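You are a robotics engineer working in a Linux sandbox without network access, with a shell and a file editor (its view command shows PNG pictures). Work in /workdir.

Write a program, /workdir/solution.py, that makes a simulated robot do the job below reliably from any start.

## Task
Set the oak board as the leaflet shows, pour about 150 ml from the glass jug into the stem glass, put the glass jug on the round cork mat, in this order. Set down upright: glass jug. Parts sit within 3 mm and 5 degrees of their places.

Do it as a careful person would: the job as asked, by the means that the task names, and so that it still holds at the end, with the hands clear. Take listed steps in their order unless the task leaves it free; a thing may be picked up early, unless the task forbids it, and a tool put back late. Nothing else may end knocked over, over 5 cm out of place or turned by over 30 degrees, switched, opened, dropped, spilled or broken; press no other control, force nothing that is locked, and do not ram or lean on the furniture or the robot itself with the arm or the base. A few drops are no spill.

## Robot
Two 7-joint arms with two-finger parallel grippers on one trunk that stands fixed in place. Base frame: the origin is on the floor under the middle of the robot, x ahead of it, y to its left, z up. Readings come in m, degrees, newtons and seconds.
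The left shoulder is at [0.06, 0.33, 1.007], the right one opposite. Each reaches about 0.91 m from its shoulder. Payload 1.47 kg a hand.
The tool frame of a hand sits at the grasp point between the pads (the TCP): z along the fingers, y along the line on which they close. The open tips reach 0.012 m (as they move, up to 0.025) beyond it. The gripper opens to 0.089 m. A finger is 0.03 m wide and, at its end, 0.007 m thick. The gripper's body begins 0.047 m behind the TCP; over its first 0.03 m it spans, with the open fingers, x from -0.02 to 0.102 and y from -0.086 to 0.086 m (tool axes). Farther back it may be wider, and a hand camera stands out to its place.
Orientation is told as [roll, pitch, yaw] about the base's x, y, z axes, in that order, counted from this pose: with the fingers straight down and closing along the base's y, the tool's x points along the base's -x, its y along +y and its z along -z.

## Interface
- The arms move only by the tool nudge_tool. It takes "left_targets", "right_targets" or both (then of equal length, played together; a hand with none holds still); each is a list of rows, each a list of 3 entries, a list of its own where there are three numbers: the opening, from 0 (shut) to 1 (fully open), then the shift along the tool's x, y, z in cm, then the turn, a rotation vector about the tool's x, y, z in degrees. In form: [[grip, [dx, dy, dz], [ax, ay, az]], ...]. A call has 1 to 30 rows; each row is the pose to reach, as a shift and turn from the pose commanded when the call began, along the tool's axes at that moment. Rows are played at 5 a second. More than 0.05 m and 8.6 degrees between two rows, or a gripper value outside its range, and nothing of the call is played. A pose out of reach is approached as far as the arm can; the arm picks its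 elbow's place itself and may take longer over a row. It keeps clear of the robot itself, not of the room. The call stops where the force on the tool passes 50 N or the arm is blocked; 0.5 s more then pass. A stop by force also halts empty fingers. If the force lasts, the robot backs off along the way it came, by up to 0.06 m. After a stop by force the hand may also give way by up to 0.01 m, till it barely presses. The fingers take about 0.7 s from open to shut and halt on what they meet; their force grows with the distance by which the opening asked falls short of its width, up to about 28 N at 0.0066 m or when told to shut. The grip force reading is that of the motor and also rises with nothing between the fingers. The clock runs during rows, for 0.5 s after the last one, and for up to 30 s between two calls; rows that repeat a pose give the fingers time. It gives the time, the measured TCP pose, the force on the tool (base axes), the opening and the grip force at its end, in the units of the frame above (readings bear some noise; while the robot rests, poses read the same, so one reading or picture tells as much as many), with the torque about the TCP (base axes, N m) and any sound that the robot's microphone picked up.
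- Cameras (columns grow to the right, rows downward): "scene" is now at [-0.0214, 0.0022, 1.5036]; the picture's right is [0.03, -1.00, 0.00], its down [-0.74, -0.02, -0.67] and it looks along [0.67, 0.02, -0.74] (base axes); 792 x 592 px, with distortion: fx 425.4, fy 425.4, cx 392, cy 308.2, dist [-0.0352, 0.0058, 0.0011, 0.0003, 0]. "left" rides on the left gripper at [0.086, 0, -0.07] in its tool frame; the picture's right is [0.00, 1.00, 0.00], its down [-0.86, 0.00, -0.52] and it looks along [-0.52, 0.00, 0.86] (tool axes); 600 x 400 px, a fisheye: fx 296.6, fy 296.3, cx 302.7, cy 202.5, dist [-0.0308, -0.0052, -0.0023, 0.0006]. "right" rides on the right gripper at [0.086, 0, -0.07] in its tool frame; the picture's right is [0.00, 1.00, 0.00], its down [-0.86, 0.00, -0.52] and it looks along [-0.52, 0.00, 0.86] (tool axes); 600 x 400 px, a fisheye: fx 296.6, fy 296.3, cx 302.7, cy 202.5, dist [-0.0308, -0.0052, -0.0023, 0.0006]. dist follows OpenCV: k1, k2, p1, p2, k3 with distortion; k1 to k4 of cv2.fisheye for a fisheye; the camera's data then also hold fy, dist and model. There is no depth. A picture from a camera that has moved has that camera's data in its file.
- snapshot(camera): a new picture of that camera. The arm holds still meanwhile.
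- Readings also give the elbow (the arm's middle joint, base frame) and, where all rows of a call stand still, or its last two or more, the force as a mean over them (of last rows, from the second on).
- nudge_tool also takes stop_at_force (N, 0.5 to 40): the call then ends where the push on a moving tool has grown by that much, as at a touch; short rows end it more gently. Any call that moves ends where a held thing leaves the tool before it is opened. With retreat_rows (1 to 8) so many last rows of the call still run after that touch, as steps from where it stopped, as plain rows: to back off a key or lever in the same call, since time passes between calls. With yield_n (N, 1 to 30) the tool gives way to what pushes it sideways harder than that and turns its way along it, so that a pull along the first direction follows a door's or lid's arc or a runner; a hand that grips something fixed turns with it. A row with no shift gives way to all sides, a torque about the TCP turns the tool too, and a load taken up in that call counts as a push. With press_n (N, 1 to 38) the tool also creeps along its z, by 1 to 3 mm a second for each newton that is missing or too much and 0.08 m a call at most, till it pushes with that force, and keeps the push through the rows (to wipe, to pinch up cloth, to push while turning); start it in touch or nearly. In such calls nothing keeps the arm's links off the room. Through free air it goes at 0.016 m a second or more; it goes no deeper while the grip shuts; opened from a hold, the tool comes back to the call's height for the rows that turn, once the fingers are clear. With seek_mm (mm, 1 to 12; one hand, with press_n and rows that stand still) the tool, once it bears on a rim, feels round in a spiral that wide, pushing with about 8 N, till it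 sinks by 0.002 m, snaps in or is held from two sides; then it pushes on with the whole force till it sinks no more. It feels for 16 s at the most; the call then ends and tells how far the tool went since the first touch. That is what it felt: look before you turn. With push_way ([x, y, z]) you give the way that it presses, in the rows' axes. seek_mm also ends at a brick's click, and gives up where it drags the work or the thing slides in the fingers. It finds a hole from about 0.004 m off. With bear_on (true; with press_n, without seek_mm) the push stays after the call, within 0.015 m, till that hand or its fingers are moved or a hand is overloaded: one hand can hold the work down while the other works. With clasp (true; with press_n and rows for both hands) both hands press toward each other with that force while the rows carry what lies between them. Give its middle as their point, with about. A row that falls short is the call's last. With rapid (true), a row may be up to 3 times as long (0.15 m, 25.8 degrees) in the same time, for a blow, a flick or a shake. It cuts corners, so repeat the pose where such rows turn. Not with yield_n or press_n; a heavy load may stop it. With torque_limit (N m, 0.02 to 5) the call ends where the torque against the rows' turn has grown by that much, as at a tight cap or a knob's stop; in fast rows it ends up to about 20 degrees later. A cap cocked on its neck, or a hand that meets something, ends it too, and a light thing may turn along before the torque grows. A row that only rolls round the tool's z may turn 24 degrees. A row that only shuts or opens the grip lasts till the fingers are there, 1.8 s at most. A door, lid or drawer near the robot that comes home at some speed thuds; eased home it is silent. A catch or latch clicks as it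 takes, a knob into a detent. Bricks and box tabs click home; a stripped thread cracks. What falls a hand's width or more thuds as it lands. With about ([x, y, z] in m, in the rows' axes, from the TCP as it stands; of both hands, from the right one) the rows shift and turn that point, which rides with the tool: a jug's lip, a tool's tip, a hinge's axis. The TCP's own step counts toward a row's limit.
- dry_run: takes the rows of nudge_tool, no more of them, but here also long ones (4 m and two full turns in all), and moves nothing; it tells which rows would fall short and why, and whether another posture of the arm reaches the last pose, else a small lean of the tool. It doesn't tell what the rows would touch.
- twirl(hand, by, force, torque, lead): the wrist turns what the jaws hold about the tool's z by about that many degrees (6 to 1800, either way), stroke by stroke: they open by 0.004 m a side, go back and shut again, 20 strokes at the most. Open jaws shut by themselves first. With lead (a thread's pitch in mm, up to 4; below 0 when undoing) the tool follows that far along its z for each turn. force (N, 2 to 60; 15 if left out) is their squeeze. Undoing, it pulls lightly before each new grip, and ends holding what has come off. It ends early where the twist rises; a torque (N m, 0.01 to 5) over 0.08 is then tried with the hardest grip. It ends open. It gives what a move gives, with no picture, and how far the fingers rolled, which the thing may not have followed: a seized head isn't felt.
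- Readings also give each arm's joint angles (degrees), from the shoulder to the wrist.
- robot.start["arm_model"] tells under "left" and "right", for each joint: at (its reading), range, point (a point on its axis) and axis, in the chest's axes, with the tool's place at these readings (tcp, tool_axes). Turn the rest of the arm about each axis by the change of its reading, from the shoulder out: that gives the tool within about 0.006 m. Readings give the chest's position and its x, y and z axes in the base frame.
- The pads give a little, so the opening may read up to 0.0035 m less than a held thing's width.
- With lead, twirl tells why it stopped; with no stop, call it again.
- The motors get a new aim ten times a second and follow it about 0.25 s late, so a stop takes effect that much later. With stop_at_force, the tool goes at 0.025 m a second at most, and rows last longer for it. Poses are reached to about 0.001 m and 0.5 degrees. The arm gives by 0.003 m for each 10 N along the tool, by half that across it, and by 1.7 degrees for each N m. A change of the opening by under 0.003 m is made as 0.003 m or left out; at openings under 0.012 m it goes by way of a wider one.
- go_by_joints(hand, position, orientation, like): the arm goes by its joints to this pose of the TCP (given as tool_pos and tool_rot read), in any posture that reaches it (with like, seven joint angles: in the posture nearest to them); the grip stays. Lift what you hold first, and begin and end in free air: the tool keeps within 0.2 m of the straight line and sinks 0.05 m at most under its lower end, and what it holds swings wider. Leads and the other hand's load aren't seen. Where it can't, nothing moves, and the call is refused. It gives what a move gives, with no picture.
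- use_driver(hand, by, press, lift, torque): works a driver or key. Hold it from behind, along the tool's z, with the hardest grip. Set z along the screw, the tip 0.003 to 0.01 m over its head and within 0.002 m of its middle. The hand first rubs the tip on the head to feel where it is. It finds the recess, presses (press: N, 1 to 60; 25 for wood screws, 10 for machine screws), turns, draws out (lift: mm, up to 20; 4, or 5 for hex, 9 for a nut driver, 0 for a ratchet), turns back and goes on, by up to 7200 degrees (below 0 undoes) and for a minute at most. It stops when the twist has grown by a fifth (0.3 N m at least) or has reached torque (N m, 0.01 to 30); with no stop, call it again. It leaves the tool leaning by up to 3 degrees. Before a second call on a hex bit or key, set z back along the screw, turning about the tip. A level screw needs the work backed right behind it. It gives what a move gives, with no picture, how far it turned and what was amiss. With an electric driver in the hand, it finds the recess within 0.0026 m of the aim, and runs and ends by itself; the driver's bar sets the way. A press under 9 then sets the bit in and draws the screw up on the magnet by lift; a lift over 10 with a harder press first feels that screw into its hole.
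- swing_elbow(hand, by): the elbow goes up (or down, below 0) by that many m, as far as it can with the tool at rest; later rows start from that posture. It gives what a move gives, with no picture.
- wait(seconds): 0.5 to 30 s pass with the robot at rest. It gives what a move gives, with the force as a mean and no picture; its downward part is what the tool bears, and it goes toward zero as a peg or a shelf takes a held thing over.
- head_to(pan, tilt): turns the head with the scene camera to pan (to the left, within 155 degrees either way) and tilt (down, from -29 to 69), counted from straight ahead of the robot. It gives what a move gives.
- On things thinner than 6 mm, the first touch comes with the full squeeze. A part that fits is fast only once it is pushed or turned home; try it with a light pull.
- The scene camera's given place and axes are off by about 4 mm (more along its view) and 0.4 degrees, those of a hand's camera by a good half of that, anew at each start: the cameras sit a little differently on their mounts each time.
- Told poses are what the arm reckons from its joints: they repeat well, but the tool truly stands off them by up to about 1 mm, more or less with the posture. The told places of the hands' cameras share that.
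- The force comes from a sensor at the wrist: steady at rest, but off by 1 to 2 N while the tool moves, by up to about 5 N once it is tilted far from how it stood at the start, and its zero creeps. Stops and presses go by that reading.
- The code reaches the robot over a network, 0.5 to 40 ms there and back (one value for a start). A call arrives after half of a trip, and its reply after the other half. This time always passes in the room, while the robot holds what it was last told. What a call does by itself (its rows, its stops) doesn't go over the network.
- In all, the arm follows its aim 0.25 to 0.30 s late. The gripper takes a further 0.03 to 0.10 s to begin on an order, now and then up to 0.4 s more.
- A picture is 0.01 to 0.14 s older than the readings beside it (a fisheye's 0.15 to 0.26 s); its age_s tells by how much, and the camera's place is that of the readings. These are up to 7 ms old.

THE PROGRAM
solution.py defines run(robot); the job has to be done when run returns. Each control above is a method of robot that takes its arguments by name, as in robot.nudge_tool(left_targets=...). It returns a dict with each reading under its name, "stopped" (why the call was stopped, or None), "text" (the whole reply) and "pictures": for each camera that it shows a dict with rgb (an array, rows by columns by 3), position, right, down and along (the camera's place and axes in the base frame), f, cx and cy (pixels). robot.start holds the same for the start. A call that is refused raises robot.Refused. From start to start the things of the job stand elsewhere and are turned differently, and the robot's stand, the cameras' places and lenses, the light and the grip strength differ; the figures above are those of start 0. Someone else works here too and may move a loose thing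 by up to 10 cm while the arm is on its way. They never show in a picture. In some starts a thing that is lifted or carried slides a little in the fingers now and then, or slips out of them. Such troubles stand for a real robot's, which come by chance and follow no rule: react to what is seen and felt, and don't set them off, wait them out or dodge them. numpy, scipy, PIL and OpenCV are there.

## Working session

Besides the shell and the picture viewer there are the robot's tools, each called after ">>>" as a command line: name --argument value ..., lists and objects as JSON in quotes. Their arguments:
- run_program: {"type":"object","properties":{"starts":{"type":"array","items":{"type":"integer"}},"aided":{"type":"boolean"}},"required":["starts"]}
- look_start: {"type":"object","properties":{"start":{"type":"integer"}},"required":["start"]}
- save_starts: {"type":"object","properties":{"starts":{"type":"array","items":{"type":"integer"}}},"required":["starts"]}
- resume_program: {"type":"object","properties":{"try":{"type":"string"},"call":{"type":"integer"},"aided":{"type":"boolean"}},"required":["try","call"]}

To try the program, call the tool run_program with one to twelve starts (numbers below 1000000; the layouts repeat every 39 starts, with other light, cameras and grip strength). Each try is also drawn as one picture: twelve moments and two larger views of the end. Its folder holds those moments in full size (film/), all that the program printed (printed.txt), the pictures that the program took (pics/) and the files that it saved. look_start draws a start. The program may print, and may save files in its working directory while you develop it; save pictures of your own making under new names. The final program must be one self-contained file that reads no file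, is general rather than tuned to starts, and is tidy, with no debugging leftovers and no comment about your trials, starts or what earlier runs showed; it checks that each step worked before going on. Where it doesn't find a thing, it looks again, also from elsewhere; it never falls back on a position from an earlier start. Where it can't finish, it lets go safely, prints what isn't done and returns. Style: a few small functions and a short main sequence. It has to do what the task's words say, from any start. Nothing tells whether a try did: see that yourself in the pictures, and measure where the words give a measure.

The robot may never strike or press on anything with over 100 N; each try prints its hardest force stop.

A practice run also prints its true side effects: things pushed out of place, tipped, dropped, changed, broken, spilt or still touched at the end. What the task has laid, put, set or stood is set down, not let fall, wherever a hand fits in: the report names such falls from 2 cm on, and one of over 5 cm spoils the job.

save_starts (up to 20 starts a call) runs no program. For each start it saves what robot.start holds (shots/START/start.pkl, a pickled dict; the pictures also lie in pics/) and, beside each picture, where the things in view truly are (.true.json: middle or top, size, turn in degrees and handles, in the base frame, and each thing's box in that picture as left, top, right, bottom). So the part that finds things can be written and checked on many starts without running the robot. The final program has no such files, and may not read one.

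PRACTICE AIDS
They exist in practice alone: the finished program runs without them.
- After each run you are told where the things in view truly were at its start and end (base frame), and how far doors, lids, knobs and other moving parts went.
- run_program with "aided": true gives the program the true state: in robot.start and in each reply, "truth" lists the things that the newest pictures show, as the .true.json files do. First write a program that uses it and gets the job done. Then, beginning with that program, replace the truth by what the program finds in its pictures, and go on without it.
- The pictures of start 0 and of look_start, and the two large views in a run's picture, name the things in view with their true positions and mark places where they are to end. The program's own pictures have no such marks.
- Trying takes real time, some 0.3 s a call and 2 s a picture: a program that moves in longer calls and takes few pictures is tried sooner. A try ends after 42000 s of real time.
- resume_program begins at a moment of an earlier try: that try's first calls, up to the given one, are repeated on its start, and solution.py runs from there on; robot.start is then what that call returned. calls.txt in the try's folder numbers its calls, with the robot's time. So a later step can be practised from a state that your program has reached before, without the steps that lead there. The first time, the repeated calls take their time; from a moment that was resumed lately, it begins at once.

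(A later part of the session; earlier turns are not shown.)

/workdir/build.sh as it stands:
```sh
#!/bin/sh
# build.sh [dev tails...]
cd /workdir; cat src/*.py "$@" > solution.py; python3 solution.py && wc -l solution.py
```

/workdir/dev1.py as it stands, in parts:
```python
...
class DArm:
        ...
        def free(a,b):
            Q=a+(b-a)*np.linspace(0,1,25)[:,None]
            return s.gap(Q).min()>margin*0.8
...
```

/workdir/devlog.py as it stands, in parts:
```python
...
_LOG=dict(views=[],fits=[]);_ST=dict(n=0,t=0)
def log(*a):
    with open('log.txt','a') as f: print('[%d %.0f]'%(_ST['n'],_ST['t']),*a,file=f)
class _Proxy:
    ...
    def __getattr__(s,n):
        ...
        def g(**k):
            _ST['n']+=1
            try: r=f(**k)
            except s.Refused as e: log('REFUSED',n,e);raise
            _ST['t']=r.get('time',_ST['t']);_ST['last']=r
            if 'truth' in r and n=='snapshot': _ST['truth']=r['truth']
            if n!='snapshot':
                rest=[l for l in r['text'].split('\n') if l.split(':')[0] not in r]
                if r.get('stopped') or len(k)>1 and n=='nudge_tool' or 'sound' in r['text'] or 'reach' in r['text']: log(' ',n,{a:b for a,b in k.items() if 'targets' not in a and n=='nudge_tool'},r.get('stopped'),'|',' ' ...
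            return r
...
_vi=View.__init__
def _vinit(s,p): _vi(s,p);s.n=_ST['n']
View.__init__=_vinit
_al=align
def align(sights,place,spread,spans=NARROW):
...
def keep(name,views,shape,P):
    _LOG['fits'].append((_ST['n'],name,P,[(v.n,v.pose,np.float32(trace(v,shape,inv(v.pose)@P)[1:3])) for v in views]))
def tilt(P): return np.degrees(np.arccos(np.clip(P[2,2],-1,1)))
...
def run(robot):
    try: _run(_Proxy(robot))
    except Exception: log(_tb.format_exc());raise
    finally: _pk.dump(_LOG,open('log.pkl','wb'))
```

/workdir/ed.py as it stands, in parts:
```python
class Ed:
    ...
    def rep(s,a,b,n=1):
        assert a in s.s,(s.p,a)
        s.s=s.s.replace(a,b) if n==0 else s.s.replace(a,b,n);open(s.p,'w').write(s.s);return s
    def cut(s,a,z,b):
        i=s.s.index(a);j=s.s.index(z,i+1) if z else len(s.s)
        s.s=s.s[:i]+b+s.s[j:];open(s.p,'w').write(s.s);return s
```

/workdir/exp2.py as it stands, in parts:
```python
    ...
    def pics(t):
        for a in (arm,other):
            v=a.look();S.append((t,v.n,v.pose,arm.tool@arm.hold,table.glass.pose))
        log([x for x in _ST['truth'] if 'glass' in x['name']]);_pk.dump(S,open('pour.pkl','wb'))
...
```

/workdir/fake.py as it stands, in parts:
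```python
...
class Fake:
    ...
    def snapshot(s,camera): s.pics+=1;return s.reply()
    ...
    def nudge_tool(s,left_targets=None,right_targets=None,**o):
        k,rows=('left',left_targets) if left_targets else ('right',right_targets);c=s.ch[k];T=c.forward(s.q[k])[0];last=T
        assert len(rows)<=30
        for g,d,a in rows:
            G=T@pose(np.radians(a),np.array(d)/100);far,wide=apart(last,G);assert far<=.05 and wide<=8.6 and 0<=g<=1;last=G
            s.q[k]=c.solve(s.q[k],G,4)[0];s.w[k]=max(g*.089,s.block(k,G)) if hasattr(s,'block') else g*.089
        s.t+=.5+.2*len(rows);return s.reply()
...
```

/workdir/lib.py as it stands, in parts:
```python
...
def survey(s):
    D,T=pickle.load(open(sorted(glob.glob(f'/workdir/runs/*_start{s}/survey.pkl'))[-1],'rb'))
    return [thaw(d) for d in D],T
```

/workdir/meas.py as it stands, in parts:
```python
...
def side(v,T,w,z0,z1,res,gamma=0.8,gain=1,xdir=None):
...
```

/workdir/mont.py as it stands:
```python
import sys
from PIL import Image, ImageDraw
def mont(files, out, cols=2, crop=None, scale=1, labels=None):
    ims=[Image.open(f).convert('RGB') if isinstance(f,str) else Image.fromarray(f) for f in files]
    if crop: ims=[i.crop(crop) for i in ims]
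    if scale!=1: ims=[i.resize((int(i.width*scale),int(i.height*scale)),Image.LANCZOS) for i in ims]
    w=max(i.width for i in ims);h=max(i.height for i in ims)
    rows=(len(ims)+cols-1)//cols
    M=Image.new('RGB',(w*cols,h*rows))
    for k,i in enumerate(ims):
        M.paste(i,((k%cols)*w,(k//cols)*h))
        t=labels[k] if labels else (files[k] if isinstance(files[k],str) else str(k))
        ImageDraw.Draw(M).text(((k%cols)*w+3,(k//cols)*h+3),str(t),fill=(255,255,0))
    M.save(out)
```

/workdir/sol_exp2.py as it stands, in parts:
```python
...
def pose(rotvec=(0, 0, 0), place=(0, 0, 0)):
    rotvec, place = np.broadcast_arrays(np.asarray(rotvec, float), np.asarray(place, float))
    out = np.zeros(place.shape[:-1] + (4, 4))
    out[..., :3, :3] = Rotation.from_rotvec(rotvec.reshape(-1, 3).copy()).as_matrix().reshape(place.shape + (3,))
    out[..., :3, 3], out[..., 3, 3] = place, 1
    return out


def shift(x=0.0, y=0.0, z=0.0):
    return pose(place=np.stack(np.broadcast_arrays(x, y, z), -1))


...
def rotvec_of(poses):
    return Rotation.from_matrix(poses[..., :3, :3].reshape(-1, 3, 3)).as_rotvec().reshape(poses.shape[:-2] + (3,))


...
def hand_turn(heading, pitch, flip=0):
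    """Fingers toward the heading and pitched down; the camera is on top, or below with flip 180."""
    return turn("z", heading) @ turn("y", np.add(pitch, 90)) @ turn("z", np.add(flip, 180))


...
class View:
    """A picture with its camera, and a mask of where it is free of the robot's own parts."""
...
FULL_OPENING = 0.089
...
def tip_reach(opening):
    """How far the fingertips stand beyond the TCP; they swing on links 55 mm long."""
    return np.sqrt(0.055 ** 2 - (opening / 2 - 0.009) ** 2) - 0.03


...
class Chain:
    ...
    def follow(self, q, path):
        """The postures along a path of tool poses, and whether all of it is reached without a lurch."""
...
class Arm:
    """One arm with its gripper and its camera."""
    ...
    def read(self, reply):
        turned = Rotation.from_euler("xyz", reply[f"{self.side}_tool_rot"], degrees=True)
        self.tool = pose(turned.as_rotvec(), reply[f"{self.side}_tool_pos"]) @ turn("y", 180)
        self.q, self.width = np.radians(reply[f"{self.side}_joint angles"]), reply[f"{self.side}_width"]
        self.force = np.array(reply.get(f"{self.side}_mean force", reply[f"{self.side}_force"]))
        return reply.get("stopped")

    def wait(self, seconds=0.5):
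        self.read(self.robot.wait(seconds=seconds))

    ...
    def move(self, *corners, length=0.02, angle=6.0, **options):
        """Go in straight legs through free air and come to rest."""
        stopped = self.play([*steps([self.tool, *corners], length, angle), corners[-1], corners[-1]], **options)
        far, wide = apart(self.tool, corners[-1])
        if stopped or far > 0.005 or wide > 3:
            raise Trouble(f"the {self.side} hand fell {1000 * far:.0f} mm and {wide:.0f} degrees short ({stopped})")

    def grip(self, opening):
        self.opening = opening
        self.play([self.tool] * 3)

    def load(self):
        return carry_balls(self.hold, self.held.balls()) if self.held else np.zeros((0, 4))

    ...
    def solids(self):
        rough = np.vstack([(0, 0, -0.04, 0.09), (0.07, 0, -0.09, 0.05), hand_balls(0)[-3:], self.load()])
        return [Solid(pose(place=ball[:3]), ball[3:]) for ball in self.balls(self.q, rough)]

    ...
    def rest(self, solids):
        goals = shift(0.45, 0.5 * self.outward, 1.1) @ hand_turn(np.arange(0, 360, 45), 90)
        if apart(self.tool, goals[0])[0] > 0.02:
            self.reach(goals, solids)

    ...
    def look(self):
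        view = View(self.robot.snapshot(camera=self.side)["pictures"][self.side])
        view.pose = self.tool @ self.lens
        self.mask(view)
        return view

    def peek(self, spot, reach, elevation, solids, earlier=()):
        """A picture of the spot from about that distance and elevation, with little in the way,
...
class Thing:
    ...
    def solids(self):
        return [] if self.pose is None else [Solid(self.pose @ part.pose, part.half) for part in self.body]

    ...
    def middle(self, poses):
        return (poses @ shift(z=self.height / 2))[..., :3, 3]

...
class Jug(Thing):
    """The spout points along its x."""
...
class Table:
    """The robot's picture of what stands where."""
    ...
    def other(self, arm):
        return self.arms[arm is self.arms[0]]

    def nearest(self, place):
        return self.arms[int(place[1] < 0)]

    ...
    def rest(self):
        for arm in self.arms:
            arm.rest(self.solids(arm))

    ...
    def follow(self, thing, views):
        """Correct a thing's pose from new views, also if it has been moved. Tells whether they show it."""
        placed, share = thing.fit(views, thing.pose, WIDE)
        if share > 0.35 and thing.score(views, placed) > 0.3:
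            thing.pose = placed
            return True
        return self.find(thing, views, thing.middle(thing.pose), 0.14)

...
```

```bash
cd /workdir
cat > exp3.py <<'E'

def run(robot):
    arm=Arm(robot,'left');out=[]
    arm.move(shift(0.5,0.2,1.0)@hand_turn(0,80))
    def measure(w):
        v=arm.look();v.free[:]=1;res=[]
        d=(FULL_OPENING-w)/2;dz=tip_reach(w)-tip_reach(FULL_OPENING)
        out.append((w,arm.width,v.n))
    for w in (0.020,0.0085,0.02,0.0085,0.02,0.0085,0.02,0.007,0.02,0.007,0.02,0.007,0.0055,0.0075,0.0055,0.0045,0.02,0.006,0.02,0.006,0.01,0.006,0.04,0.027,0.04,0.027,0.04,0.027,0.025,0.023):
        arm.grip(w);log('ask',w,'read',arm.width,_ST['last']['left_finger_force'])
        if w<0.009: measure(w)
    _pk.dump((out,arm.lens),open('grip.pkl','wb'))
    cmd=arm.tool.copy();rng=np.random.default_rng(0)
    for pitch in (80,20):
      arm.move(shift(0.6,0.1,0.95)@hand_turn(-30,pitch));arm.wait();cmd=arm.tool.copy()
      for i in range(16):
        d=np.array([0,0,0.004*(-1)**i])+(rng.normal(0,0.0007,3)*(1,1,0) if i>=8 else 0)
        rows=[[0.3,list(100*cmd[:3,:3].T@d*t),[0,0,0]] for t in (.25,.5,.75,1)]
        cmd=pose(place=d)@cmd
        arm.read(robot.nudge_tool(left_targets=rows));a=1000*(arm.tool-cmd)[:3,3];arm.wait()
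        log('step',1000*d,'err',a,'settled',1000*(arm.tool-cmd)[:3,3],np.degrees(rotvec_of(arm.tool@inv(cmd))))
E
./build.sh exp3.py devlog.py
```

```text
1032 solution.py
```

>>> run_program --starts '[10]' --aided true

```text
start 10: the program ran to its end; ended at 134 s after 113 calls; force stops 0; side effects: none; picture: runs/014_start10/film.png
truly, at the start (base frame, m): oak board middle [0.642, -0.036, 0.752], turned -89.0 degrees; stem glass middle [0.713, 0.386, 0.833], turned 3.0 degrees; jar of sesame seeds middle [0.594, -0.41, 0.79], turned 103.0 degrees; jar of hemp seeds middle [0.339, -0.477, 0.76], turned 98.0 degrees; jar of chia seeds middle [0.597, -0.288, 0.79], turned 116.0 degrees; covered dish of goji berries middle [0.524, -0.309, 0.77], turned -69.0 degrees; garnish strawberry middle [0.618, -0.465, 0.761], turned -89.0 degrees; wooden seed scoop middle [0.436, -0.373, 0.762], turned 94.0 degrees; red paper straw middle [0.663, 0.221, 0.759], turned 93.0 degrees; green paper straw middle [0.661, 0.261, 0.759], turned 93.0 degrees; glass jug middle [0.579, 0.378, 0.808], turned 93.0 degrees; round cork mat top [0.441, 0.014, 0.748], turned -99.0 degrees
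truly, at the end (base frame, m): oak board middle [0.642, -0.036, 0.752], turned -89.0 degrees; stem glass middle [0.713, 0.386, 0.833], turned 3.0 degrees; jar of sesame seeds middle [0.594, -0.41, 0.79], turned 103.0 degrees; jar of hemp seeds middle [0.339, -0.477, 0.76], turned 98.0 degrees; jar of chia seeds middle [0.597, -0.288, 0.79], turned 116.0 degrees; covered dish of goji berries middle [0.524, -0.309, 0.77], turned -69.0 degrees; garnish strawberry middle [0.618, -0.465, 0.761], turned -89.0 degrees; wooden seed scoop middle [0.436, -0.373, 0.762], turned 94.0 degrees; red paper straw middle [0.663, 0.221, 0.759], turned 93.0 degrees; green paper straw middle [0.661, 0.261, 0.759], turned 93.0 degrees; glass jug middle [0.579, 0.378, 0.808], turned 93.0 degrees; round cork mat top [0.441, 0.014, 0.748], turned -99.0 degrees; round cork mat middle [0.441, 0.014, 0.744], turned -99.0 degrees; serving leaflet middle [0.85, -0.04, 0.873], turned -90.0 degrees; dark grey board middle [0.657, 0.322, 0.749], turned 3.0 degrees
```

```bash
cd /workdir && cat runs/014_start10/log.txt | cut -c1-200
```

```text
[3 10] ask 0.02 read 0.02 0.2
[4 11] ask 0.0085 read 0.0078 0.0
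[6 12] ask 0.02 read 0.02 0.1
[7 14] ask 0.0085 read 0.0078 0.0
[9 15] ask 0.02 read 0.0196 0.1
[10 16] ask 0.0085 read 0.0096 0.1
[12 18] ask 0.02 read 0.0204 0.0
[13 19] ask 0.007 read 0.0067 0.0
[15 21] ask 0.02 read 0.02 0.0
[16 22] ask 0.007 read 0.0059 0.1
[18 23] ask 0.02 read 0.02 0.0
[19 25] ask 0.007 read 0.0059 0.0
[21 26] ask 0.0055 read 0.0059 0.0
[23 27] ask 0.0075 read 0.0059 0.0
[25 28] ask 0.0055 read 0.0059 0.1
[27 30] ask 0.0045 read 0.0059 0.0
[29 31] ask 0.02 read 0.0204 0.1
[30 32] ask 0.006 read 0.0063 0.1
[32 34] ask 0.02 read 0.0196 0.0
[33 35] ask 0.006 read 0.0052 0.1
[35 37] ask 0.01 read 0.01 0.0
[36 38] ask 0.006 read 0.0059 0.1
[38 40] ask 0.04 read 0.04 0.0
[39 41] ask 0.027 read 0.0266 0.0
[40 43] ask 0.04 read 0.04 0.0
[41 44] ask 0.027 read 0.0266 0.1
[42 46] ask 0.04 read 0.04 0.0
[43 47] ask 0.027 read 0.0266 0.0
[44 48] ask 0.025 read 0.0241 0.1
[45 49] ask 0.023 read 0.0241 0.0
[49 55] step [0. 0. 4.] err [ 0.2 -0.1  0.2] settled [ 0.1 -0.1 -0.1] [-0.   0.  -0.5]
[51 58] step [ 0.  0. -4.] err [ 0.1  0.1 -0.2] settled [0.2 0.1 0.2] [-0.   0.  -0.5]
[53 60] step [0. 0. 4.] err [0.1 0.1 0. ] settled [ 0.   0.1 -0.2] [-0.   0.  -0.5]
[55 62] step [ 0.  0. -4.] err [ 0.1 -0.1 -0.4] settled [ 0.3 -0.2  0. ] [-0.   0.  -0.5]
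[57 65] step [0. 0. 4.] err [0.2 0.1 0.3] settled [0.2 0.1 0.1] [-0.   0.  -0.5]
[59 67] step [ 0.  0. -4.] err [ 0.1  0.1 -0.1] settled [0.2 0.1 0.2] [-0.   0.  -0.5]
[61 70] step [0. 0. 4.] err [ 0.   0.1 -0.2] settled [ 0.   0.1 -0.2] [-0.   0.  -0.5]
[63 72] step [ 0.  0. -4.] err [ 0.1 -0.1  0.1] settled [ 0.1 -0.1  0.1] [-0.   0.  -0.5]
[65 74] step [ 0.09 -0.09  4.  ] err [ 0.11 -0.01  0.4 ] settled [ 0.11 -0.01  0.2 ] [-0.   0.  -0.5]
[67 77] step [ 0.07 -0.37 -4.  ] err [ 0.14  0.37 -0.2 ] settled [0.24 0.37 0.1 ] [-0.   0.  -0.5]
[69 79] step [0.91 0.66 4.  ] err [ 0.23 -0.5  -0.2 ] settled [ 0.23 -0.5  -0.4 ] [-0.   0.  -0.5]
[71 82] step [-0.89 -0.44 -4.  ] err [-0.19 -0.06  0.1 ] settled [-0.09 -0.06  0.2 ] [-0.   0.  -0.5]
[73 84] step [-1.63 -0.15  4.  ] err [ 0.74  0.09 -0.2 ] settled [ 0.74  0.09 -0.3 ] [-0.   0.  -0.5]
[75 86] step [-0.51 -0.38 -4.  ] err [ 0.25 -0.03 -0.2 ] settled [ 0.35 -0.03  0.1 ] [-0.   0.  -0.5]
[77 89] step [0.29 0.73 4.  ] err [0.06 0.65 0.  ] settled [ 0.06  0.45 -0.3 ] [-0.   0.  -0.5]
[79 91] step [ 0.96 -0.47 -4.  ] err [ 0.31 -0.09  0.5 ] settled [ 0.31 -0.09  0.5 ] [-0.   0.  -0.5]
[83 98] step [0. 0. 4.] err [ 0.   0.  -0.2] settled [ 0.   0.  -0.2] [-0.  0. -0.]
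[85 100] step [ 0.  0. -4.] err [ 0.  -0.1 -0.2] settled [ 0.   0.  -0.2] [-0.  0. -0.]
[87 103] step [0. 0. 4.] err [ 0.  -0.1  0.1] settled [ 0.  -0.1  0. ] [-0.  0. -0.]
[89 105] step [ 0.  0. -4.] err [ 0.2 -0.2 -0.1] settled [ 0.2 -0.1  0. ] [-0.  0. -0.]
[91 108] step [0. 0. 4.] err [0.  0.  0.1] settled [ 0.  -0.1  0.1] [-0.  0. -0.]
[93 110] step [ 0.  0. -4.] err [ 0.1 -0.1 -0.2] settled [ 0.2  0.  -0.1] [-0.  0. -0.]
[95 112] step [0. 0. 4.] err [ 0.1  0.  -0.7] settled [ 0.  -0.1 -0.8] [-0.  0. -0.]
[97 115] step [ 0.  0. -4.] err [ 0.  -0.3  0.1] settled [-0.2 -0.4 -0.4] [-0.  0. -0.]
[99 117] step [0.63 0.07 4.  ] err [ 0.37 -0.27 -0.4 ] settled [ 0.27 -0.37 -0.4 ] [-0.  0. -0.]
[101 119] step [-0.65 -0.32 -4.  ] err [-0.09 -0.15 -0.4 ] settled [ 0.01 -0.05 -0.4 ] [-0.  0. -0.]
[103 122] step [-0.71 -0.15  4.  ] err [-0.48  0.2  -0.3 ] settled [-0.38  0.1  -0.4 ] [-0.  0. -0.]
[105 124] step [ 0.38  0.15 -4.  ] err [ 0.54 -0.15 -0.5 ] settled [ 0.54 -0.05 -0.4 ] [-0.  0. -0.]
[107 126] step [-0.46 -0.09  4.  ] err [-0.    0.24  0.  ] settled [-0.1   0.14 -0.1 ] [-0.  0. -0.]
[109 129] step [ 1.05 -0.88 -4.  ] err [-0.15 -0.38 -0.4 ] settled [-0.05 -0.28 -0.3 ] [-0.  0. -0.]
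[111 131] step [0.94 0.55 4.  ] err [ 0.01  0.18 -0.3 ] settled [ 0.01  0.08 -0.4 ] [-0.  0. -0.]
[113 134] step [-0.22  1.02 -4.  ] err [ 0.43 -0.64 -0.1 ] settled [ 0.43 -0.64  0.  ] [-0.  0. -0.]
```

```bash
cd /workdir && cat > solution.py <<'E'
import numpy as np
def run(robot):
    def g(w):
        return robot.nudge_tool(left_targets=[[w/0.089,[0,0,0],[0,0,0]]]*3)
    for w in (7.5,7.5,7.2,7.2,7,7,7,6.8,6.8,6.8,6.6,6.6):
        g(0.013);r=g(w/1000)
        print(w,r['left_width'],r['left_finger_force'],r.get('sound'),r['stopped'])
    robot.snapshot(camera='left');g(0.02);robot.snapshot(camera='left')
E
```

```text
(no output)
```

>>> resume_program --try "013_start10" --call 79

```text
start 10: the program ran to its end; ended at 168 s after 27 calls; force stops 0; side effects: none; picture: runs/015_start10/film.png
truly, at the start (base frame, m): oak board middle [0.642, -0.036, 0.752], turned -89.0 degrees; stem glass middle [0.713, 0.386, 0.833], turned 3.0 degrees; jar of sesame seeds middle [0.594, -0.41, 0.79], turned 103.0 degrees; jar of hemp seeds middle [0.339, -0.477, 0.76], turned 98.0 degrees; jar of chia seeds middle [0.597, -0.288, 0.79], turned 116.0 degrees; covered dish of goji berries middle [0.524, -0.309, 0.77], turned -69.0 degrees; garnish strawberry middle [0.618, -0.465, 0.761], turned -89.0 degrees; wooden seed scoop middle [0.436, -0.373, 0.762], turned 94.0 degrees; red paper straw middle [0.663, 0.221, 0.759], turned 93.0 degrees; green paper straw middle [0.661, 0.261, 0.759], turned 93.0 degrees; glass jug middle [0.579, 0.378, 0.808], turned 93.0 degrees; round cork mat top [0.441, 0.014, 0.748], turned -99.0 degrees
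truly, at the end (base frame, m): oak board middle [0.642, -0.036, 0.752], turned -89.0 degrees; stem glass middle [0.64, 0.064, 0.835], turned 96.0 degrees; jar of sesame seeds middle [0.594, -0.41, 0.79], turned 103.0 degrees; jar of hemp seeds middle [0.339, -0.477, 0.76], turned 98.0 degrees; jar of chia seeds middle [0.597, -0.288, 0.79], turned 116.0 degrees; covered dish of goji berries middle [0.524, -0.309, 0.77], turned -69.0 degrees; garnish strawberry middle [0.618, -0.465, 0.761], turned -89.0 degrees; wooden seed scoop middle [0.436, -0.373, 0.762], turned 94.0 degrees; red paper straw middle [0.663, 0.222, 0.759], turned 94.0 degrees; green paper straw middle [0.661, 0.261, 0.759], turned 93.0 degrees; glass jug middle [0.579, 0.378, 0.808], turned 93.0 degrees; round cork mat top [0.441, 0.014, 0.748], turned -99.0 degrees; dark grey board middle [0.657, 0.322, 0.749], turned 3.0 degrees; serving leaflet middle [0.85, -0.04, 0.873], turned -90.0 degrees; round cork mat middle [0.441, 0.014, 0.744], turned -99.0 degrees; dark grey board middle [0.528, -0.393, 0.749], turned -85.0 degrees
7.5 0.0078 0.5 None None
7.5 0.007 1.2 None None
7.2 0.007 1.0 None None
7.2 0.007 1.5 None None
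7 0.007 1.6 None None
7 0.007 1.5 None None
7 0.007 1.1 None None
6.8 0.007 2.2 None None
6.8 0.007 1.5 None None
6.8 0.007 1.2 None None
6.6 0.007 1.5 None None
6.6 0.007 2.1 None None
```

```bash
cd /workdir && cat > solution.py <<'E'
import numpy as np
def run(robot):
    def g(w):
        return robot.nudge_tool(left_targets=[[w/0.089,[0,0,0],[0,0,0]]]*3)
    for a,w in ((20,6.8),(20,6.8),(20,6.8),(13,6.4),(13,6.4),(13,6.2),(13,6.2),(13,6),(13,6),(13,6),(13,5.8),(13,5.8),(13,5.5),(13,5.5),(13,6.8)):
        g(a/1000);r=g(w/1000)
        print(a,w,r['left_width'],r['left_finger_force'],r.get('sound'),r['stopped'])
    robot.snapshot(camera='left');g(0.02);robot.snapshot(camera='left')
E
```

```text
(no output)
```

>>> resume_program --try "013_start10" --call 79

```text
start 10: the program ran to its end; ended at 176 s after 33 calls; force stops 0; side effects: serve straw red broken; picture: runs/016_start10/film.png
truly, at the start (base frame, m): oak board middle [0.642, -0.036, 0.752], turned -89.0 degrees; stem glass middle [0.713, 0.386, 0.833], turned 3.0 degrees; jar of sesame seeds middle [0.594, -0.41, 0.79], turned 103.0 degrees; jar of hemp seeds middle [0.339, -0.477, 0.76], turned 98.0 degrees; jar of chia seeds middle [0.597, -0.288, 0.79], turned 116.0 degrees; covered dish of goji berries middle [0.524, -0.309, 0.77], turned -69.0 degrees; garnish strawberry middle [0.618, -0.465, 0.761], turned -89.0 degrees; wooden seed scoop middle [0.436, -0.373, 0.762], turned 94.0 degrees; red paper straw middle [0.663, 0.221, 0.759], turned 93.0 degrees; green paper straw middle [0.661, 0.261, 0.759], turned 93.0 degrees; glass jug middle [0.579, 0.378, 0.808], turned 93.0 degrees; round cork mat top [0.441, 0.014, 0.748], turned -99.0 degrees
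truly, at the end (base frame, m): oak board middle [0.642, -0.036, 0.752], turned -89.0 degrees; stem glass middle [0.64, 0.064, 0.835], turned 96.0 degrees; jar of sesame seeds middle [0.594, -0.41, 0.79], turned 103.0 degrees; jar of hemp seeds middle [0.339, -0.477, 0.76], turned 98.0 degrees; jar of chia seeds middle [0.597, -0.288, 0.79], turned 116.0 degrees; covered dish of goji berries middle [0.524, -0.309, 0.77], turned -69.0 degrees; garnish strawberry middle [0.618, -0.465, 0.761], turned -89.0 degrees; wooden seed scoop middle [0.436, -0.373, 0.762], turned 94.0 degrees; red paper straw middle [0.663, 0.222, 0.759], turned 94.0 degrees; green paper straw middle [0.661, 0.261, 0.759], turned 93.0 degrees; glass jug middle [0.579, 0.378, 0.808], turned 93.0 degrees; round cork mat top [0.441, 0.014, 0.748], turned -99.0 degrees; dark grey board middle [0.657, 0.322, 0.749], turned 3.0 degrees; serving leaflet middle [0.85, -0.04, 0.873], turned -90.0 degrees; round cork mat middle [0.441, 0.014, 0.744], turned -99.0 degrees; dark grey board middle [0.528, -0.393, 0.749], turned -85.0 degrees
20 6.8 0.007 0.5 None None
20 6.8 0.007 1.2 None None
20 6.8 0.007 1.0 None None
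13 6.4 0.007 1.5 None None
13 6.4 0.007 1.6 None None
13 6.2 0.0048 15.6 None None
13 6.2 0.0059 0.1 None None
13 6 0.0059 0.1 None None
13 6 0.0059 0.1 None None
13 6 0.0059 0.1 None None
13 5.8 0.0063 0.1 None None
13 5.8 0.0067 0.0 None None
13 5.5 0.0056 0.1 None None
13 5.5 0.0052 1.6 None None
13 6.8 0.0059 0.0 None None
```

```bash
cd /workdir && ls runs/015_start10/pics runs/016_start10/pics; python3 -c "
import json
print([x for x in json.load(open('shots/10/pics/000_scene.true.json')) if 'straw' in x['name']] )" 2>&1 | cut -c1-900; python3 -c "
from PIL import Image
import glob
fs=sorted(glob.glob('runs/015_start10/pics/*left.png'))[-2:]+sorted(glob.glob('runs/016_start10/pics/*left.png'))[-2:]
W=Image.new('RGB',(1400,700))
for i,f in enumerate(fs):
    W.paste(Image.open(f).crop((260,220,347,395)).resize((348,700),Image.BICUBIC),(350*i,0))
W.save('v/a.png')
"
```

```text
runs/015_start10/pics:
127_left.json
127_left.png
129_left.json
129_left.png

runs/016_start10/pics:
135_left.json
135_left.png
137_left.json
137_left.png
Traceback (most recent call last):
  File "<string>", line 3, in <module>
    print([x for x in json.load(open('shots/10/pics/000_scene.true.json')) if 'straw' in x['name']] )
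                                                                                         ~^^^^^^^^
TypeError: string indices must be integers, not 'str'
```

View /workdir/v/a.png

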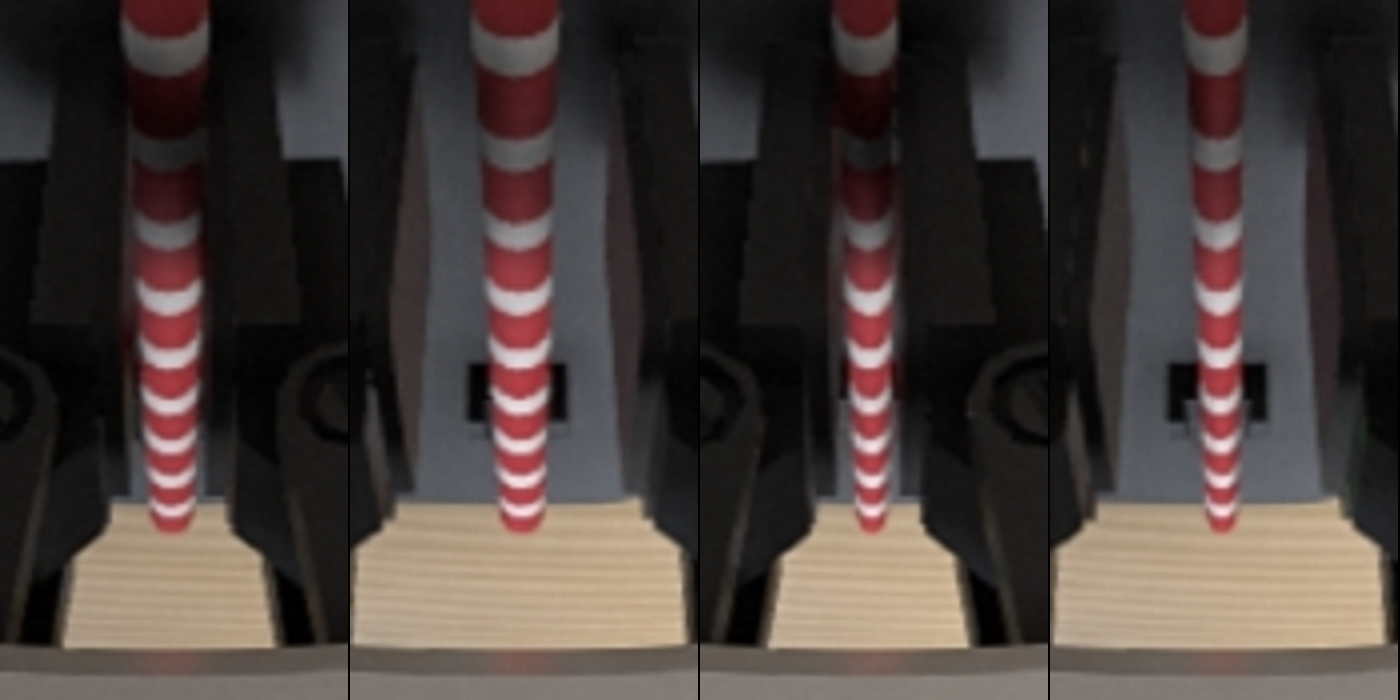

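```bash
cd /workdir && python3 -c "
import json
for s in (10,15,3):
    d=json.load(open('shots/%d/pics/000_scene.true.json'%s))
    L=[v for v in d.values() if isinstance(v,list)][0]
    print([(x['name'],x['size']) for x in L if 'straw' in x['name'] or 'jug' in x['name']] )" 2>&1 | cut -c1-900
```

```text
[('garnish strawberry', [0.029, 0.028, 0.027]), ('red paper straw', [0.008, 0.008, 0.19]), ('green paper straw', [0.008, 0.008, 0.19]), ('glass jug', [0.076, 0.113, 0.12])]
[('garnish strawberry', [0.029, 0.028, 0.027]), ('red paper straw', [0.008, 0.008, 0.19]), ('green paper straw', [0.008, 0.008, 0.19]), ('glass jug', [0.076, 0.113, 0.12])]
[('garnish strawberry', [0.029, 0.028, 0.027]), ('red paper straw', [0.008, 0.008, 0.19]), ('green paper straw', [0.008, 0.008, 0.19]), ('glass jug', [0.076, 0.113, 0.12])]
```

```bash
cd /workdir; grep -n -A8 "plan strawberry" runs/010_start15/log.txt | cut -c1-200; cat > solution.py <<'E'
import numpy as np
def run(robot):
    def g(w):
        return robot.nudge_tool(right_targets=[[w/0.089,[0,0,0],[0,0,0]]]*3)
    for w in (28.5,28,28,27.5,27.5,27,27,27,26.5,26.5,26,26,25.5,25,24.5,24):
        g(0.034);r=g(w/1000)
        print(w,r['right_width'],r['right_finger_force'],robot.wait(seconds=0.5)['right_finger_force'],r.get('sound'),r['stopped'])
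        if r['right_finger_force']>5: break
    robot.snapshot(camera='right');g(0.04);robot.snapshot(camera='right')
E
```

```text
87:[157 248] plan strawberry cost 1.78 right 0.029 pitch 90 camup -0.0 z 0.030 [ 42. -11. -31. 139.  17.  55.  85.] 0.3s
88-[162 255] pre 0.413359914349867 [ 0.12 -0.22  0.68] err [ 0.6 -1.3 -0.7] tilt 19.5/0
89-[163 259]   nudge_tool {'stop_at_force': 5} None |  
90-[163 259] at grasp [-0.14 -0.28  0.72] [-0.7   0.08  0.97]
91-[164 260] grip 0.033 0.0332 0.0 [-0.72  0.01  1.1 ]
92-[165 261] grip 0.03 0.0304 0.1 [-0.77  0.03  1.09]
93-[166 262] grip 0.027 0.0276 0.6 [-0.73  0.03  1.15]
94-[167 265] lifted 0.0276 [-0.88 -0.1   1.14]
95-[167 265] place cost 1.0786600139436917
```

>>> resume_program --try "010_start15" --call 163

```text
start 15: the program ran to its end; ended at 321 s after 51 calls; force stops 0; side effects: none; picture: runs/017_start15/film.png
truly, at the start (base frame, m): oak board middle [0.569, 0.011, 0.752], turned -87.0 degrees; stem glass middle [0.469, 0.448, 0.833], turned 53.0 degrees; jar of sesame seeds middle [0.525, -0.335, 0.79], turned 147.0 degrees; jar of hemp seeds middle [0.535, -0.263, 0.79], turned -73.0 degrees; jar of chia seeds middle [0.393, -0.388, 0.79], turned 32.0 degrees; covered dish of goji berries middle [0.447, -0.275, 0.77], turned -115.0 degrees; garnish strawberry middle [0.409, -0.179, 0.761], turned 92.0 degrees; wooden seed scoop middle [0.375, -0.268, 0.762], turned 90.0 degrees; red paper straw middle [0.561, 0.303, 0.759], turned 143.0 degrees; green paper straw middle [0.529, 0.327, 0.759], turned 143.0 degrees; glass jug middle [0.388, 0.341, 0.808], turned 143.0 degrees; round cork mat top [0.388, 0.014, 0.748], turned -75.0 degrees
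truly, at the end (base frame, m): oak board middle [0.569, 0.011, 0.752], turned -87.0 degrees; stem glass middle [0.469, 0.448, 0.833], turned 53.0 degrees; jar of sesame seeds middle [0.61, 0.014, 0.792], turned -61.0 degrees; jar of hemp seeds middle [0.612, -0.05, 0.792], turned 124.0 degrees; jar of chia seeds middle [0.615, -0.111, 0.792], turned 19.0 degrees; covered dish of goji berries middle [0.54, -0.102, 0.772], turned -173.0 degrees; garnish strawberry middle [0.409, -0.179, 0.761], turned 94.0 degrees; wooden seed scoop middle [0.374, -0.268, 0.762], turned 28.0 degrees; red paper straw middle [0.561, 0.303, 0.759], turned 143.0 degrees; green paper straw middle [0.529, 0.327, 0.759], turned 143.0 degrees; glass jug middle [0.388, 0.341, 0.808], turned 143.0 degrees; round cork mat top [0.388, 0.014, 0.748], turned -75.0 degrees; dark grey board middle [0.465, -0.294, 0.749], turned -88.0 degrees; round cork mat middle [0.388, 0.014, 0.744], turned -75.0 degrees; dark grey board middle [0.48, 0.364, 0.749], turned 53.0 degrees; serving leaflet middle [0.779, -0.003, 0.873], turned -90.0 degrees
28.5 0.0284 0.0 0.1 None None
28 0.0284 0.1 0.1 None None
28 0.0284 0.1 0.0 None None
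27.5 0.0276 0.5 1.0 None None
27.5 0.028 0.7 0.7 None None
27 0.0272 1.9 1.7 None None
27 0.0276 0.7 0.8 None None
27 0.0272 1.2 1.7 None None
26.5 0.0272 2.1 2.2 None None
26.5 0.0264 0.0 0.0 None stopped in row 3 (right hand): the held thing left the tool; the commanded pose is now the measured one
26 0.0264 0.1 0.1 None None
26 0.0264 0.0 0.1 None None
25.5 0.0256 0.3 0.1 None None
25 0.0256 0.3 0.1 None None
24.5 0.0252 1.7 1.4 None None
24 0.0248 1.6 2.3 None None
```

```bash
cd /workdir; cat show.py; cat lib.py; cat fake.py; cat t.py
```

```text
"""show.py RUN call[:name] ... : overlays of the logged fits"""
import sys,pickle,glob,cv2,numpy as np
from mont import mont
run=glob.glob(f'/workdir/runs/{sys.argv[1]}')[0];L=pickle.load(open(run+'/log.pkl','rb'))
PIC=dict(zip([int(l.split()[0]) for l in open(run+'/calls.txt') if 'snapshot' in l],sorted(glob.glob(run+'/pics/*.png'),key=lambda f:int(f.split('/')[-1].split('_')[0]))[3:]))
ims=[];lab=[];S=2;C=200;full=False
for a in sys.argv[2:]:
    if a=='full': full=True;S=1;continue
    if a[0]=='x': S=float(a[1:]);continue
    n,_,name=a.partition(':');V={}
    for k,nm,P,views in L['fits']:
        if k==int(n) and name in nm:
            for vn,_,tr in views: V.setdefault(vn,[]).append(tr)
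    if not V: V={int(n):[]}
    for vn,trs in V.items():
        f=PIC[vn];im=cv2.resize(cv2.imread(f)[:,:,::-1],None,fx=S,fy=S,interpolation=cv2.INTER_CUBIC)
        for px,nn in trs:
            for p,m in zip((px+.5)*S-.5,nn): cv2.line(im,tuple((p*16).astype(int)),tuple(((p+m*1.5)*16).astype(int)),(0,255,255),1,cv2.LINE_AA,4)
        if not full:
            c=trs[0][0] if trs and len(trs[0][0]) else np.array([[300,200]]);c=((c.min(0)+c.max(0))/2*S).astype(int)
            im=np.pad(im,((C,C),(C,C),(0,0)))[c[1]:c[1]+2*C,c[0]:c[0]+2*C]
        ims.append(np.ascontiguousarray(im));lab.append(f'{a} {vn}')
mont(ims,'/workdir/v/a.png',min(len(ims),3 if full else 4),labels=lab)
import glob,pickle,sys,os,time
for _f in sorted(glob.glob('/workdir/src/*.py')): exec(compile(open(_f).read(),_f,'exec'))
from mont import mont
np.set_printoptions(precision=3,suppress=True,linewidth=200)
def overlay(view,items,scale=2,crop=None,gamma=1):
    im=cv2.resize(np.clip(view.rgb,0,255),None,fx=scale,fy=scale,interpolation=cv2.INTER_CUBIC)
    im=(255*(np.clip(im,0,255)/255.)**gamma).astype(np.uint8);allp=[]
    for shape,T in items:
        pts,px,n,c=trace(view,shape,inv(view.pose)@T)
        for p,m in zip((px+0.5)*scale-0.5,n):
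            cv2.line(im,tuple((p*16).astype(int)),tuple(((p+m*2.5)*16).astype(int)),(0,255,255),1,cv2.LINE_AA,4)
        allp.append(px)
    if crop:
        c=np.concatenate(allp);c=((c.min(0)+c.max(0))/2*scale).astype(int) if len(c) else np.array([300,200])*scale
        im=np.pad(im,((crop,crop),(crop,crop),(0,0)));im=im[c[1]:c[1]+2*crop,c[0]:c[0]+2*crop]
    return im
def thaw(d):
    v=View.__new__(View);v.__dict__.update(d);v.rgb=np.float32(v.rgb);v.free=np.float32(v.free);v.soft=np.log(cv2.GaussianBlur(v.rgb,(0,0),1.2)+20);return v
def survey(s):
    D,T=pickle.load(open(sorted(glob.glob(f'/workdir/runs/*_start{s}/survey.pkl'))[-1],'rb'))
    return [thaw(d) for d in D],T
"""kinematic stand-in for the robot: catches code errors and tests the planner (perception is stubbed with the truth)"""
import pickle,json,sys,os,time
def truth_of(s):
    T={}
    for c in ('scene','left','right'):
        for x in json.load(open(f'/workdir/shots/{s}/pics/000_{c}.true.json'))['things']: T[x['name']]=x
    return T
class Fake:
    class Refused(Exception): pass
    def __init__(s,n):
        s.start=pickle.load(open(f'/workdir/shots/{n}/start.pkl','rb'));s.t=0;s.pics=0
        s.ch={k:Chain(s.start,k) for k in ('left','right')};s.q={k:np.radians(s.start[k+'_joint angles']) for k in s.ch};s.w={k:.089 for k in s.ch}
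    def reply(s):
        r=dict(time=s.t,stopped=None,text='',pictures=s.start['pictures'])
        for k,c in s.ch.items():
            T=c.forward(s.q[k])[0]
            r.update({k+'_tool_pos':T[:3,3],k+'_tool_rot':Rotation.from_matrix((T@turn('y',180))[:3,:3]).as_euler('xyz',degrees=True),k+'_joint angles':np.degrees(s.q[k]),k+'_width':s.w[k],k+'_force':[0,0,0],k+'_finger_force':0})
        return r
    def wait(s,seconds): s.t+=seconds;return s.reply()
    def head_to(s,**k): return s.reply()
    def snapshot(s,camera): s.pics+=1;return s.reply()
    def go_by_joints(s,hand,position,orientation,like): s.t+=1+np.abs(np.radians(like)-s.q[hand]).max();s.q[hand]=np.radians(like);return s.reply()
    def nudge_tool(s,left_targets=None,right_targets=None,**o):
        k,rows=('left',left_targets) if left_targets else ('right',right_targets);c=s.ch[k];T=c.forward(s.q[k])[0];last=T
        assert len(rows)<=30
        for g,d,a in rows:
            G=T@pose(np.radians(a),np.array(d)/100);far,wide=apart(last,G);assert far<=.05 and wide<=8.6 and 0<=g<=1;last=G
            s.q[k]=c.solve(s.q[k],G,4)[0];s.w[k]=max(g*.089,s.block(k,G)) if hasattr(s,'block') else g*.089
        s.t+=.5+.2*len(rows);return s.reply()
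def true_pose(t,T,n):
    key={'glass':'stem glass','board':'oak','red straw':'red paper','green straw':'green paper'}.get(t.name,t.name.split()[0])
    b=T['oak board']['centre']
    if t.name=='leaflet': return shift(b[0]+.115,b[1]-.03,.74)@turn('z',-90)
    if t.name=='left mat': g=T['stem glass'];return shift(*g['centre'][:2],.74)@turn('z',g['yaw'])@shift(-.06,-.06)
    if t.name=='right mat': g=T['wooden seed scoop'];return shift(*g['centre'][:2],.74)@turn('z',g['yaw'])@shift(-.028,-.09)
    x=[x for k,x in T.items() if key in k][0]
    if 'top' in x: return shift(*x['top'][:2],.74)
    if t.name=='jug': return shift(*x['centre'][:2],.748)@turn('z',x['yaw']-90)@shift(.018)
    if x['tilt']<3: return shift(*x['centre'][:2],x['foot_top_z'][0])@turn('z',x['yaw'])
    if t.name=='scoop': return shift(*x['centre'])@turn('z',x['yaw']-180)@turn('y',95)@turn('z',-90)@shift(z=-.046)
    return shift(*x['centre'])@turn('z',x['yaw']+SIGN)@turn('y',x['tilt'])@shift(z=-t.height/2)
SIGN=-90
def stub(n):
    T=truth_of(n);G=globals()
    G['align']=lambda sights,place,spread,spans=0:(np.zeros(len(spread)),0.9)
    Thing.search=lambda t,v,sp:(true_pose(t,T,n) if t.pose is None else t.pose,0.9)
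    for c in (Thing,Straw,Jar,Jug,Scoop,Strawberry): c.fit=lambda t,v,g,spans=0,loose=1:(g,0.9);c.score=lambda t,v,p:0.9;c.study=lambda t,v:None
exec(compile(open('solution.py').read(),'solution.py','exec'));exec(open('fake.py').read())
os.makedirs('/tmp/f',exist_ok=True);os.chdir('/tmp/f');open('log.txt','w')
_ST["truth"]=[];stub(10);r=Fake(10);t0=time.time()
try: run(r)
finally: print(r.t,r.pics,time.time()-t0);os.system('grep -E "plan|place" log.txt')
```

```bash
cd /workdir && python3 show.py '013_start10' x2.2 143 148 && cp v/a.png v/b.png && python3 show.py '013_start15' x2.2 138 144 && python3 -c "
from PIL import Image
a,b=Image.open('v/b.png'),Image.open('v/a.png');W=Image.new('RGB',(a.width,a.height+b.height));W.paste(a,(0,0));W.paste(b,(0,a.height));W.save('v/a.png')"
```

```text
Traceback (most recent call last):
  File "/workdir/show.py", line 16, in <module>
    f=PIC[vn];im=cv2.resize(cv2.imread(f)[:,:,::-1],None,fx=S,fy=S,interpolation=cv2.INTER_CUBIC)
      ~~~^^^^
KeyError: 139
```

```bash
cd /workdir && sed -n '44,56p' runs/013_start10/calls.txt | cut -c1-120; head -3 runs/013_start10/calls.txt | cut -c1-200;  cat runs/013_start10/pics/010_left.json | head -c 700; cat collect.py
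```

```text
44 76.8 s snapshot
45 80.2 s nudge_tool
46 81.8 s nudge_tool
47 84.2 s nudge_tool
48 87.2 s go_by_joints
49 89.3 s go_by_joints
50 92.9 s go_by_joints
51 93.9 s wait
52 95.7 s nudge_tool
53 95.7 s snapshot
54 97.1 s nudge_tool
55 97.1 s snapshot
56 98.3 s nudge_tool
1 1.4 s head_to
2 3.0 s go_by_joints
3 4.0 s wait
{"position": [0.414, 0.179, 1.0835], "right": [-0.7082, 0.706, -0.0], "down": [0.5557, 0.5573, 0.617], "along": [0.4356, 0.4369, -0.787], "f": 296.6, "cx": 302.7, "cy": 202.5, "fy": 296.3, "dist": [-0.0308, -0.0052, -0.0023, 0.0006], "model": "fisheye", "age_s": 0.171}

def run(robot):
    import pickle
    T={x['name']:x for x in robot.start['truth']}
    b=np.array(T['oak board']['centre'])
    arms=[Arm(robot,s) for s in ('left','right')]
    base=[Solid(shift(0.6,0,0.7),(0.4,1,0.22)),Solid(shift(b[0]+0.21,b[1],0.88)@turn('y',20),(0.04,0.3,0.16))]
    out=[]
    snap=robot.snapshot
    def keep(v,tag): v.tag=tag;v.rgb=np.uint8(v.rgb.round());v.free=np.uint8(v.free);out.append(v)
    for a,o in (arms,arms[::-1]): a.rest(base+o.solids())
    robot.head_to(pan=0,tilt=52);robot.wait(seconds=0.5)
    r=robot.snapshot(camera='scene');v=View(r['pictures']['scene'])
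    for a in arms:a.mask(v)
    keep(v,'scene')
    for a,o in (arms,arms[::-1]):
        spot=b+(-0.09,0.35*a.outward,0.02)
        for h,e,d in ((-70,55,0.38),(0,55,0.36),(45,70,0.36)):
            try: keep(a.peek(spot,h*a.outward,e,d,base+o.solids()),a.side)
            except Exception as x: print(a.side,h,x)
        a.rest(base+o.solids())
    pickle.dump(([v.__dict__ for v in out],r['truth']),open('survey.pkl','wb'))
```

```bash
cd /workdir && python3 - <<'E'
from ed import Ed
e=Ed('devlog.py')
e.rep("except s.Refused as e: log('REFUSED',n,e);raise","except s.Refused as e: _ST['n']-=1;log('REFUSED',n,e);raise\n            _ST['k']=_ST.get('k',-1)+(n=='snapshot')")
e.rep("def _vinit(s,p): _vi(s,p);s.n=_ST['n']","def _vinit(s,p): _vi(s,p);s.n=_ST['n'];s.k=_ST.get('k',-1);s.truth=_ST.get('truth');_LOG['views'].append(None);s.slot=len(_LOG['views'])-1;_LIVE.add(s)\nimport weakref as _wr\n_LIVE=_wr.WeakSet()\ndef _vdel(s): _LOG['views'][s.slot]=(s.n,s.k,s.pose,np.packbits(s.free>.5),s.truth)\nView.__del__=_vdel")
e.rep("    finally: _pk.dump(_LOG,open('log.pkl','wb'))","    finally:\n        for v in list(_LIVE): _vdel(v)\n        _pk.dump(_LOG,open('log.pkl','wb'))")
e.cut("_al=align","def keep(","")
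E
sed -n 18,32p devlog.py; cat ed.py
cat >> lib.py <<'E'
import json
class Run:
    def __init__(s,pat):
        s.dir=sorted(glob.glob(f'/workdir/runs/{pat}'))[-1];L=pickle.load(open(s.dir+'/log.pkl','rb'));s.fits=L['fits'];s.L=L
        s.V={v[0]:v for v in L['views'] if v and v[1]>=0}
        s.pics=[f for f in sorted(glob.glob(s.dir+'/pics/*.png'),key=lambda f:int(f.split('/')[-1].split('_')[0])) if '/000_' not in f[len(s.dir):]]
    def view(s,n):
        _,k,P,free,truth=s.V[n];p=json.load(open(s.pics[k][:-3]+'json'));p['rgb']=cv2.imread(s.pics[k])[:,:,::-1];p.setdefault('model','')
        v=View(p);v.pose=P;v.free=np.float32(np.unpackbits(free)[:v.free.size].reshape(v.free.shape));v.truth=truth;v.n=n;return v
    def sets(s,name):
        return [(n,nm,P,[s.view(v[0]) for v in vs]) for n,nm,P,vs in s.fits if name in nm]
E
cat > collect2.py <<'E'

def run(robot):
    table=Table(robot);table.survey()
    for thing in (table.jug,table.parts[4],table.parts[5],*[j for j in table.parts[:4] if j.pose is not None and tilt(j.pose)>8]):
        if thing.pose is None: continue
        spot=thing.middle(thing.pose);arm=table.nearest(spot);views=[]
        table.other(arm).rest(table.solids(table.other(arm)))
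        for el in (35,35,65):
            try: views.append(arm.peek(spot,0.14+thing.height/2,el,table.solids(arm),views))
            except Trouble as e: log(e)
        table.follow(thing,views);keep('close '+thing.name,views,thing.shape,thing.pose)
E
./build.sh collect2.py devlog.py
```

```text
            _ST['t']=r.get('time',_ST['t']);_ST['last']=r
            if 'truth' in r and n=='snapshot': _ST['truth']=r['truth']
            if n!='snapshot':
                rest=[l for l in r['text'].split('\n') if l.split(':')[0] not in r]
                if r.get('stopped') or len(k)>1 and n=='nudge_tool' or 'sound' in r['text'] or 'reach' in r['text']: log(' ',n,{a:b for a,b in k.items() if 'targets' not in a and n=='nudge_tool'},r.get('stopped'),'|',' '.join(rest)[:400],r.get('sound',''))
            return r
        return g
_vi=View.__init__
def _vinit(s,p): _vi(s,p);s.n=_ST['n'];s.k=_ST.get('k',-1);s.truth=_ST.get('truth');_LOG['views'].append(None);s.slot=len(_LOG['views'])-1;_LIVE.add(s)
import weakref as _wr
_LIVE=_wr.WeakSet()
def _vdel(s): _LOG['views'][s.slot]=(s.n,s.k,s.pose,np.packbits(s.free>.5),s.truth)
View.__del__=_vdel
View.__init__=_vinit
def keep(name,views,shape,P):
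class Ed:
    def __init__(s,p): s.p=p;s.s=open(p).read()
    def rep(s,a,b,n=1):
        assert a in s.s,(s.p,a)
        s.s=s.s.replace(a,b) if n==0 else s.s.replace(a,b,n);open(s.p,'w').write(s.s);return s
    def cut(s,a,z,b):
        i=s.s.index(a);j=s.s.index(z,i+1) if z else len(s.s)
        s.s=s.s[:i]+b+s.s[j:];open(s.p,'w').write(s.s);return s
1024 solution.py
```

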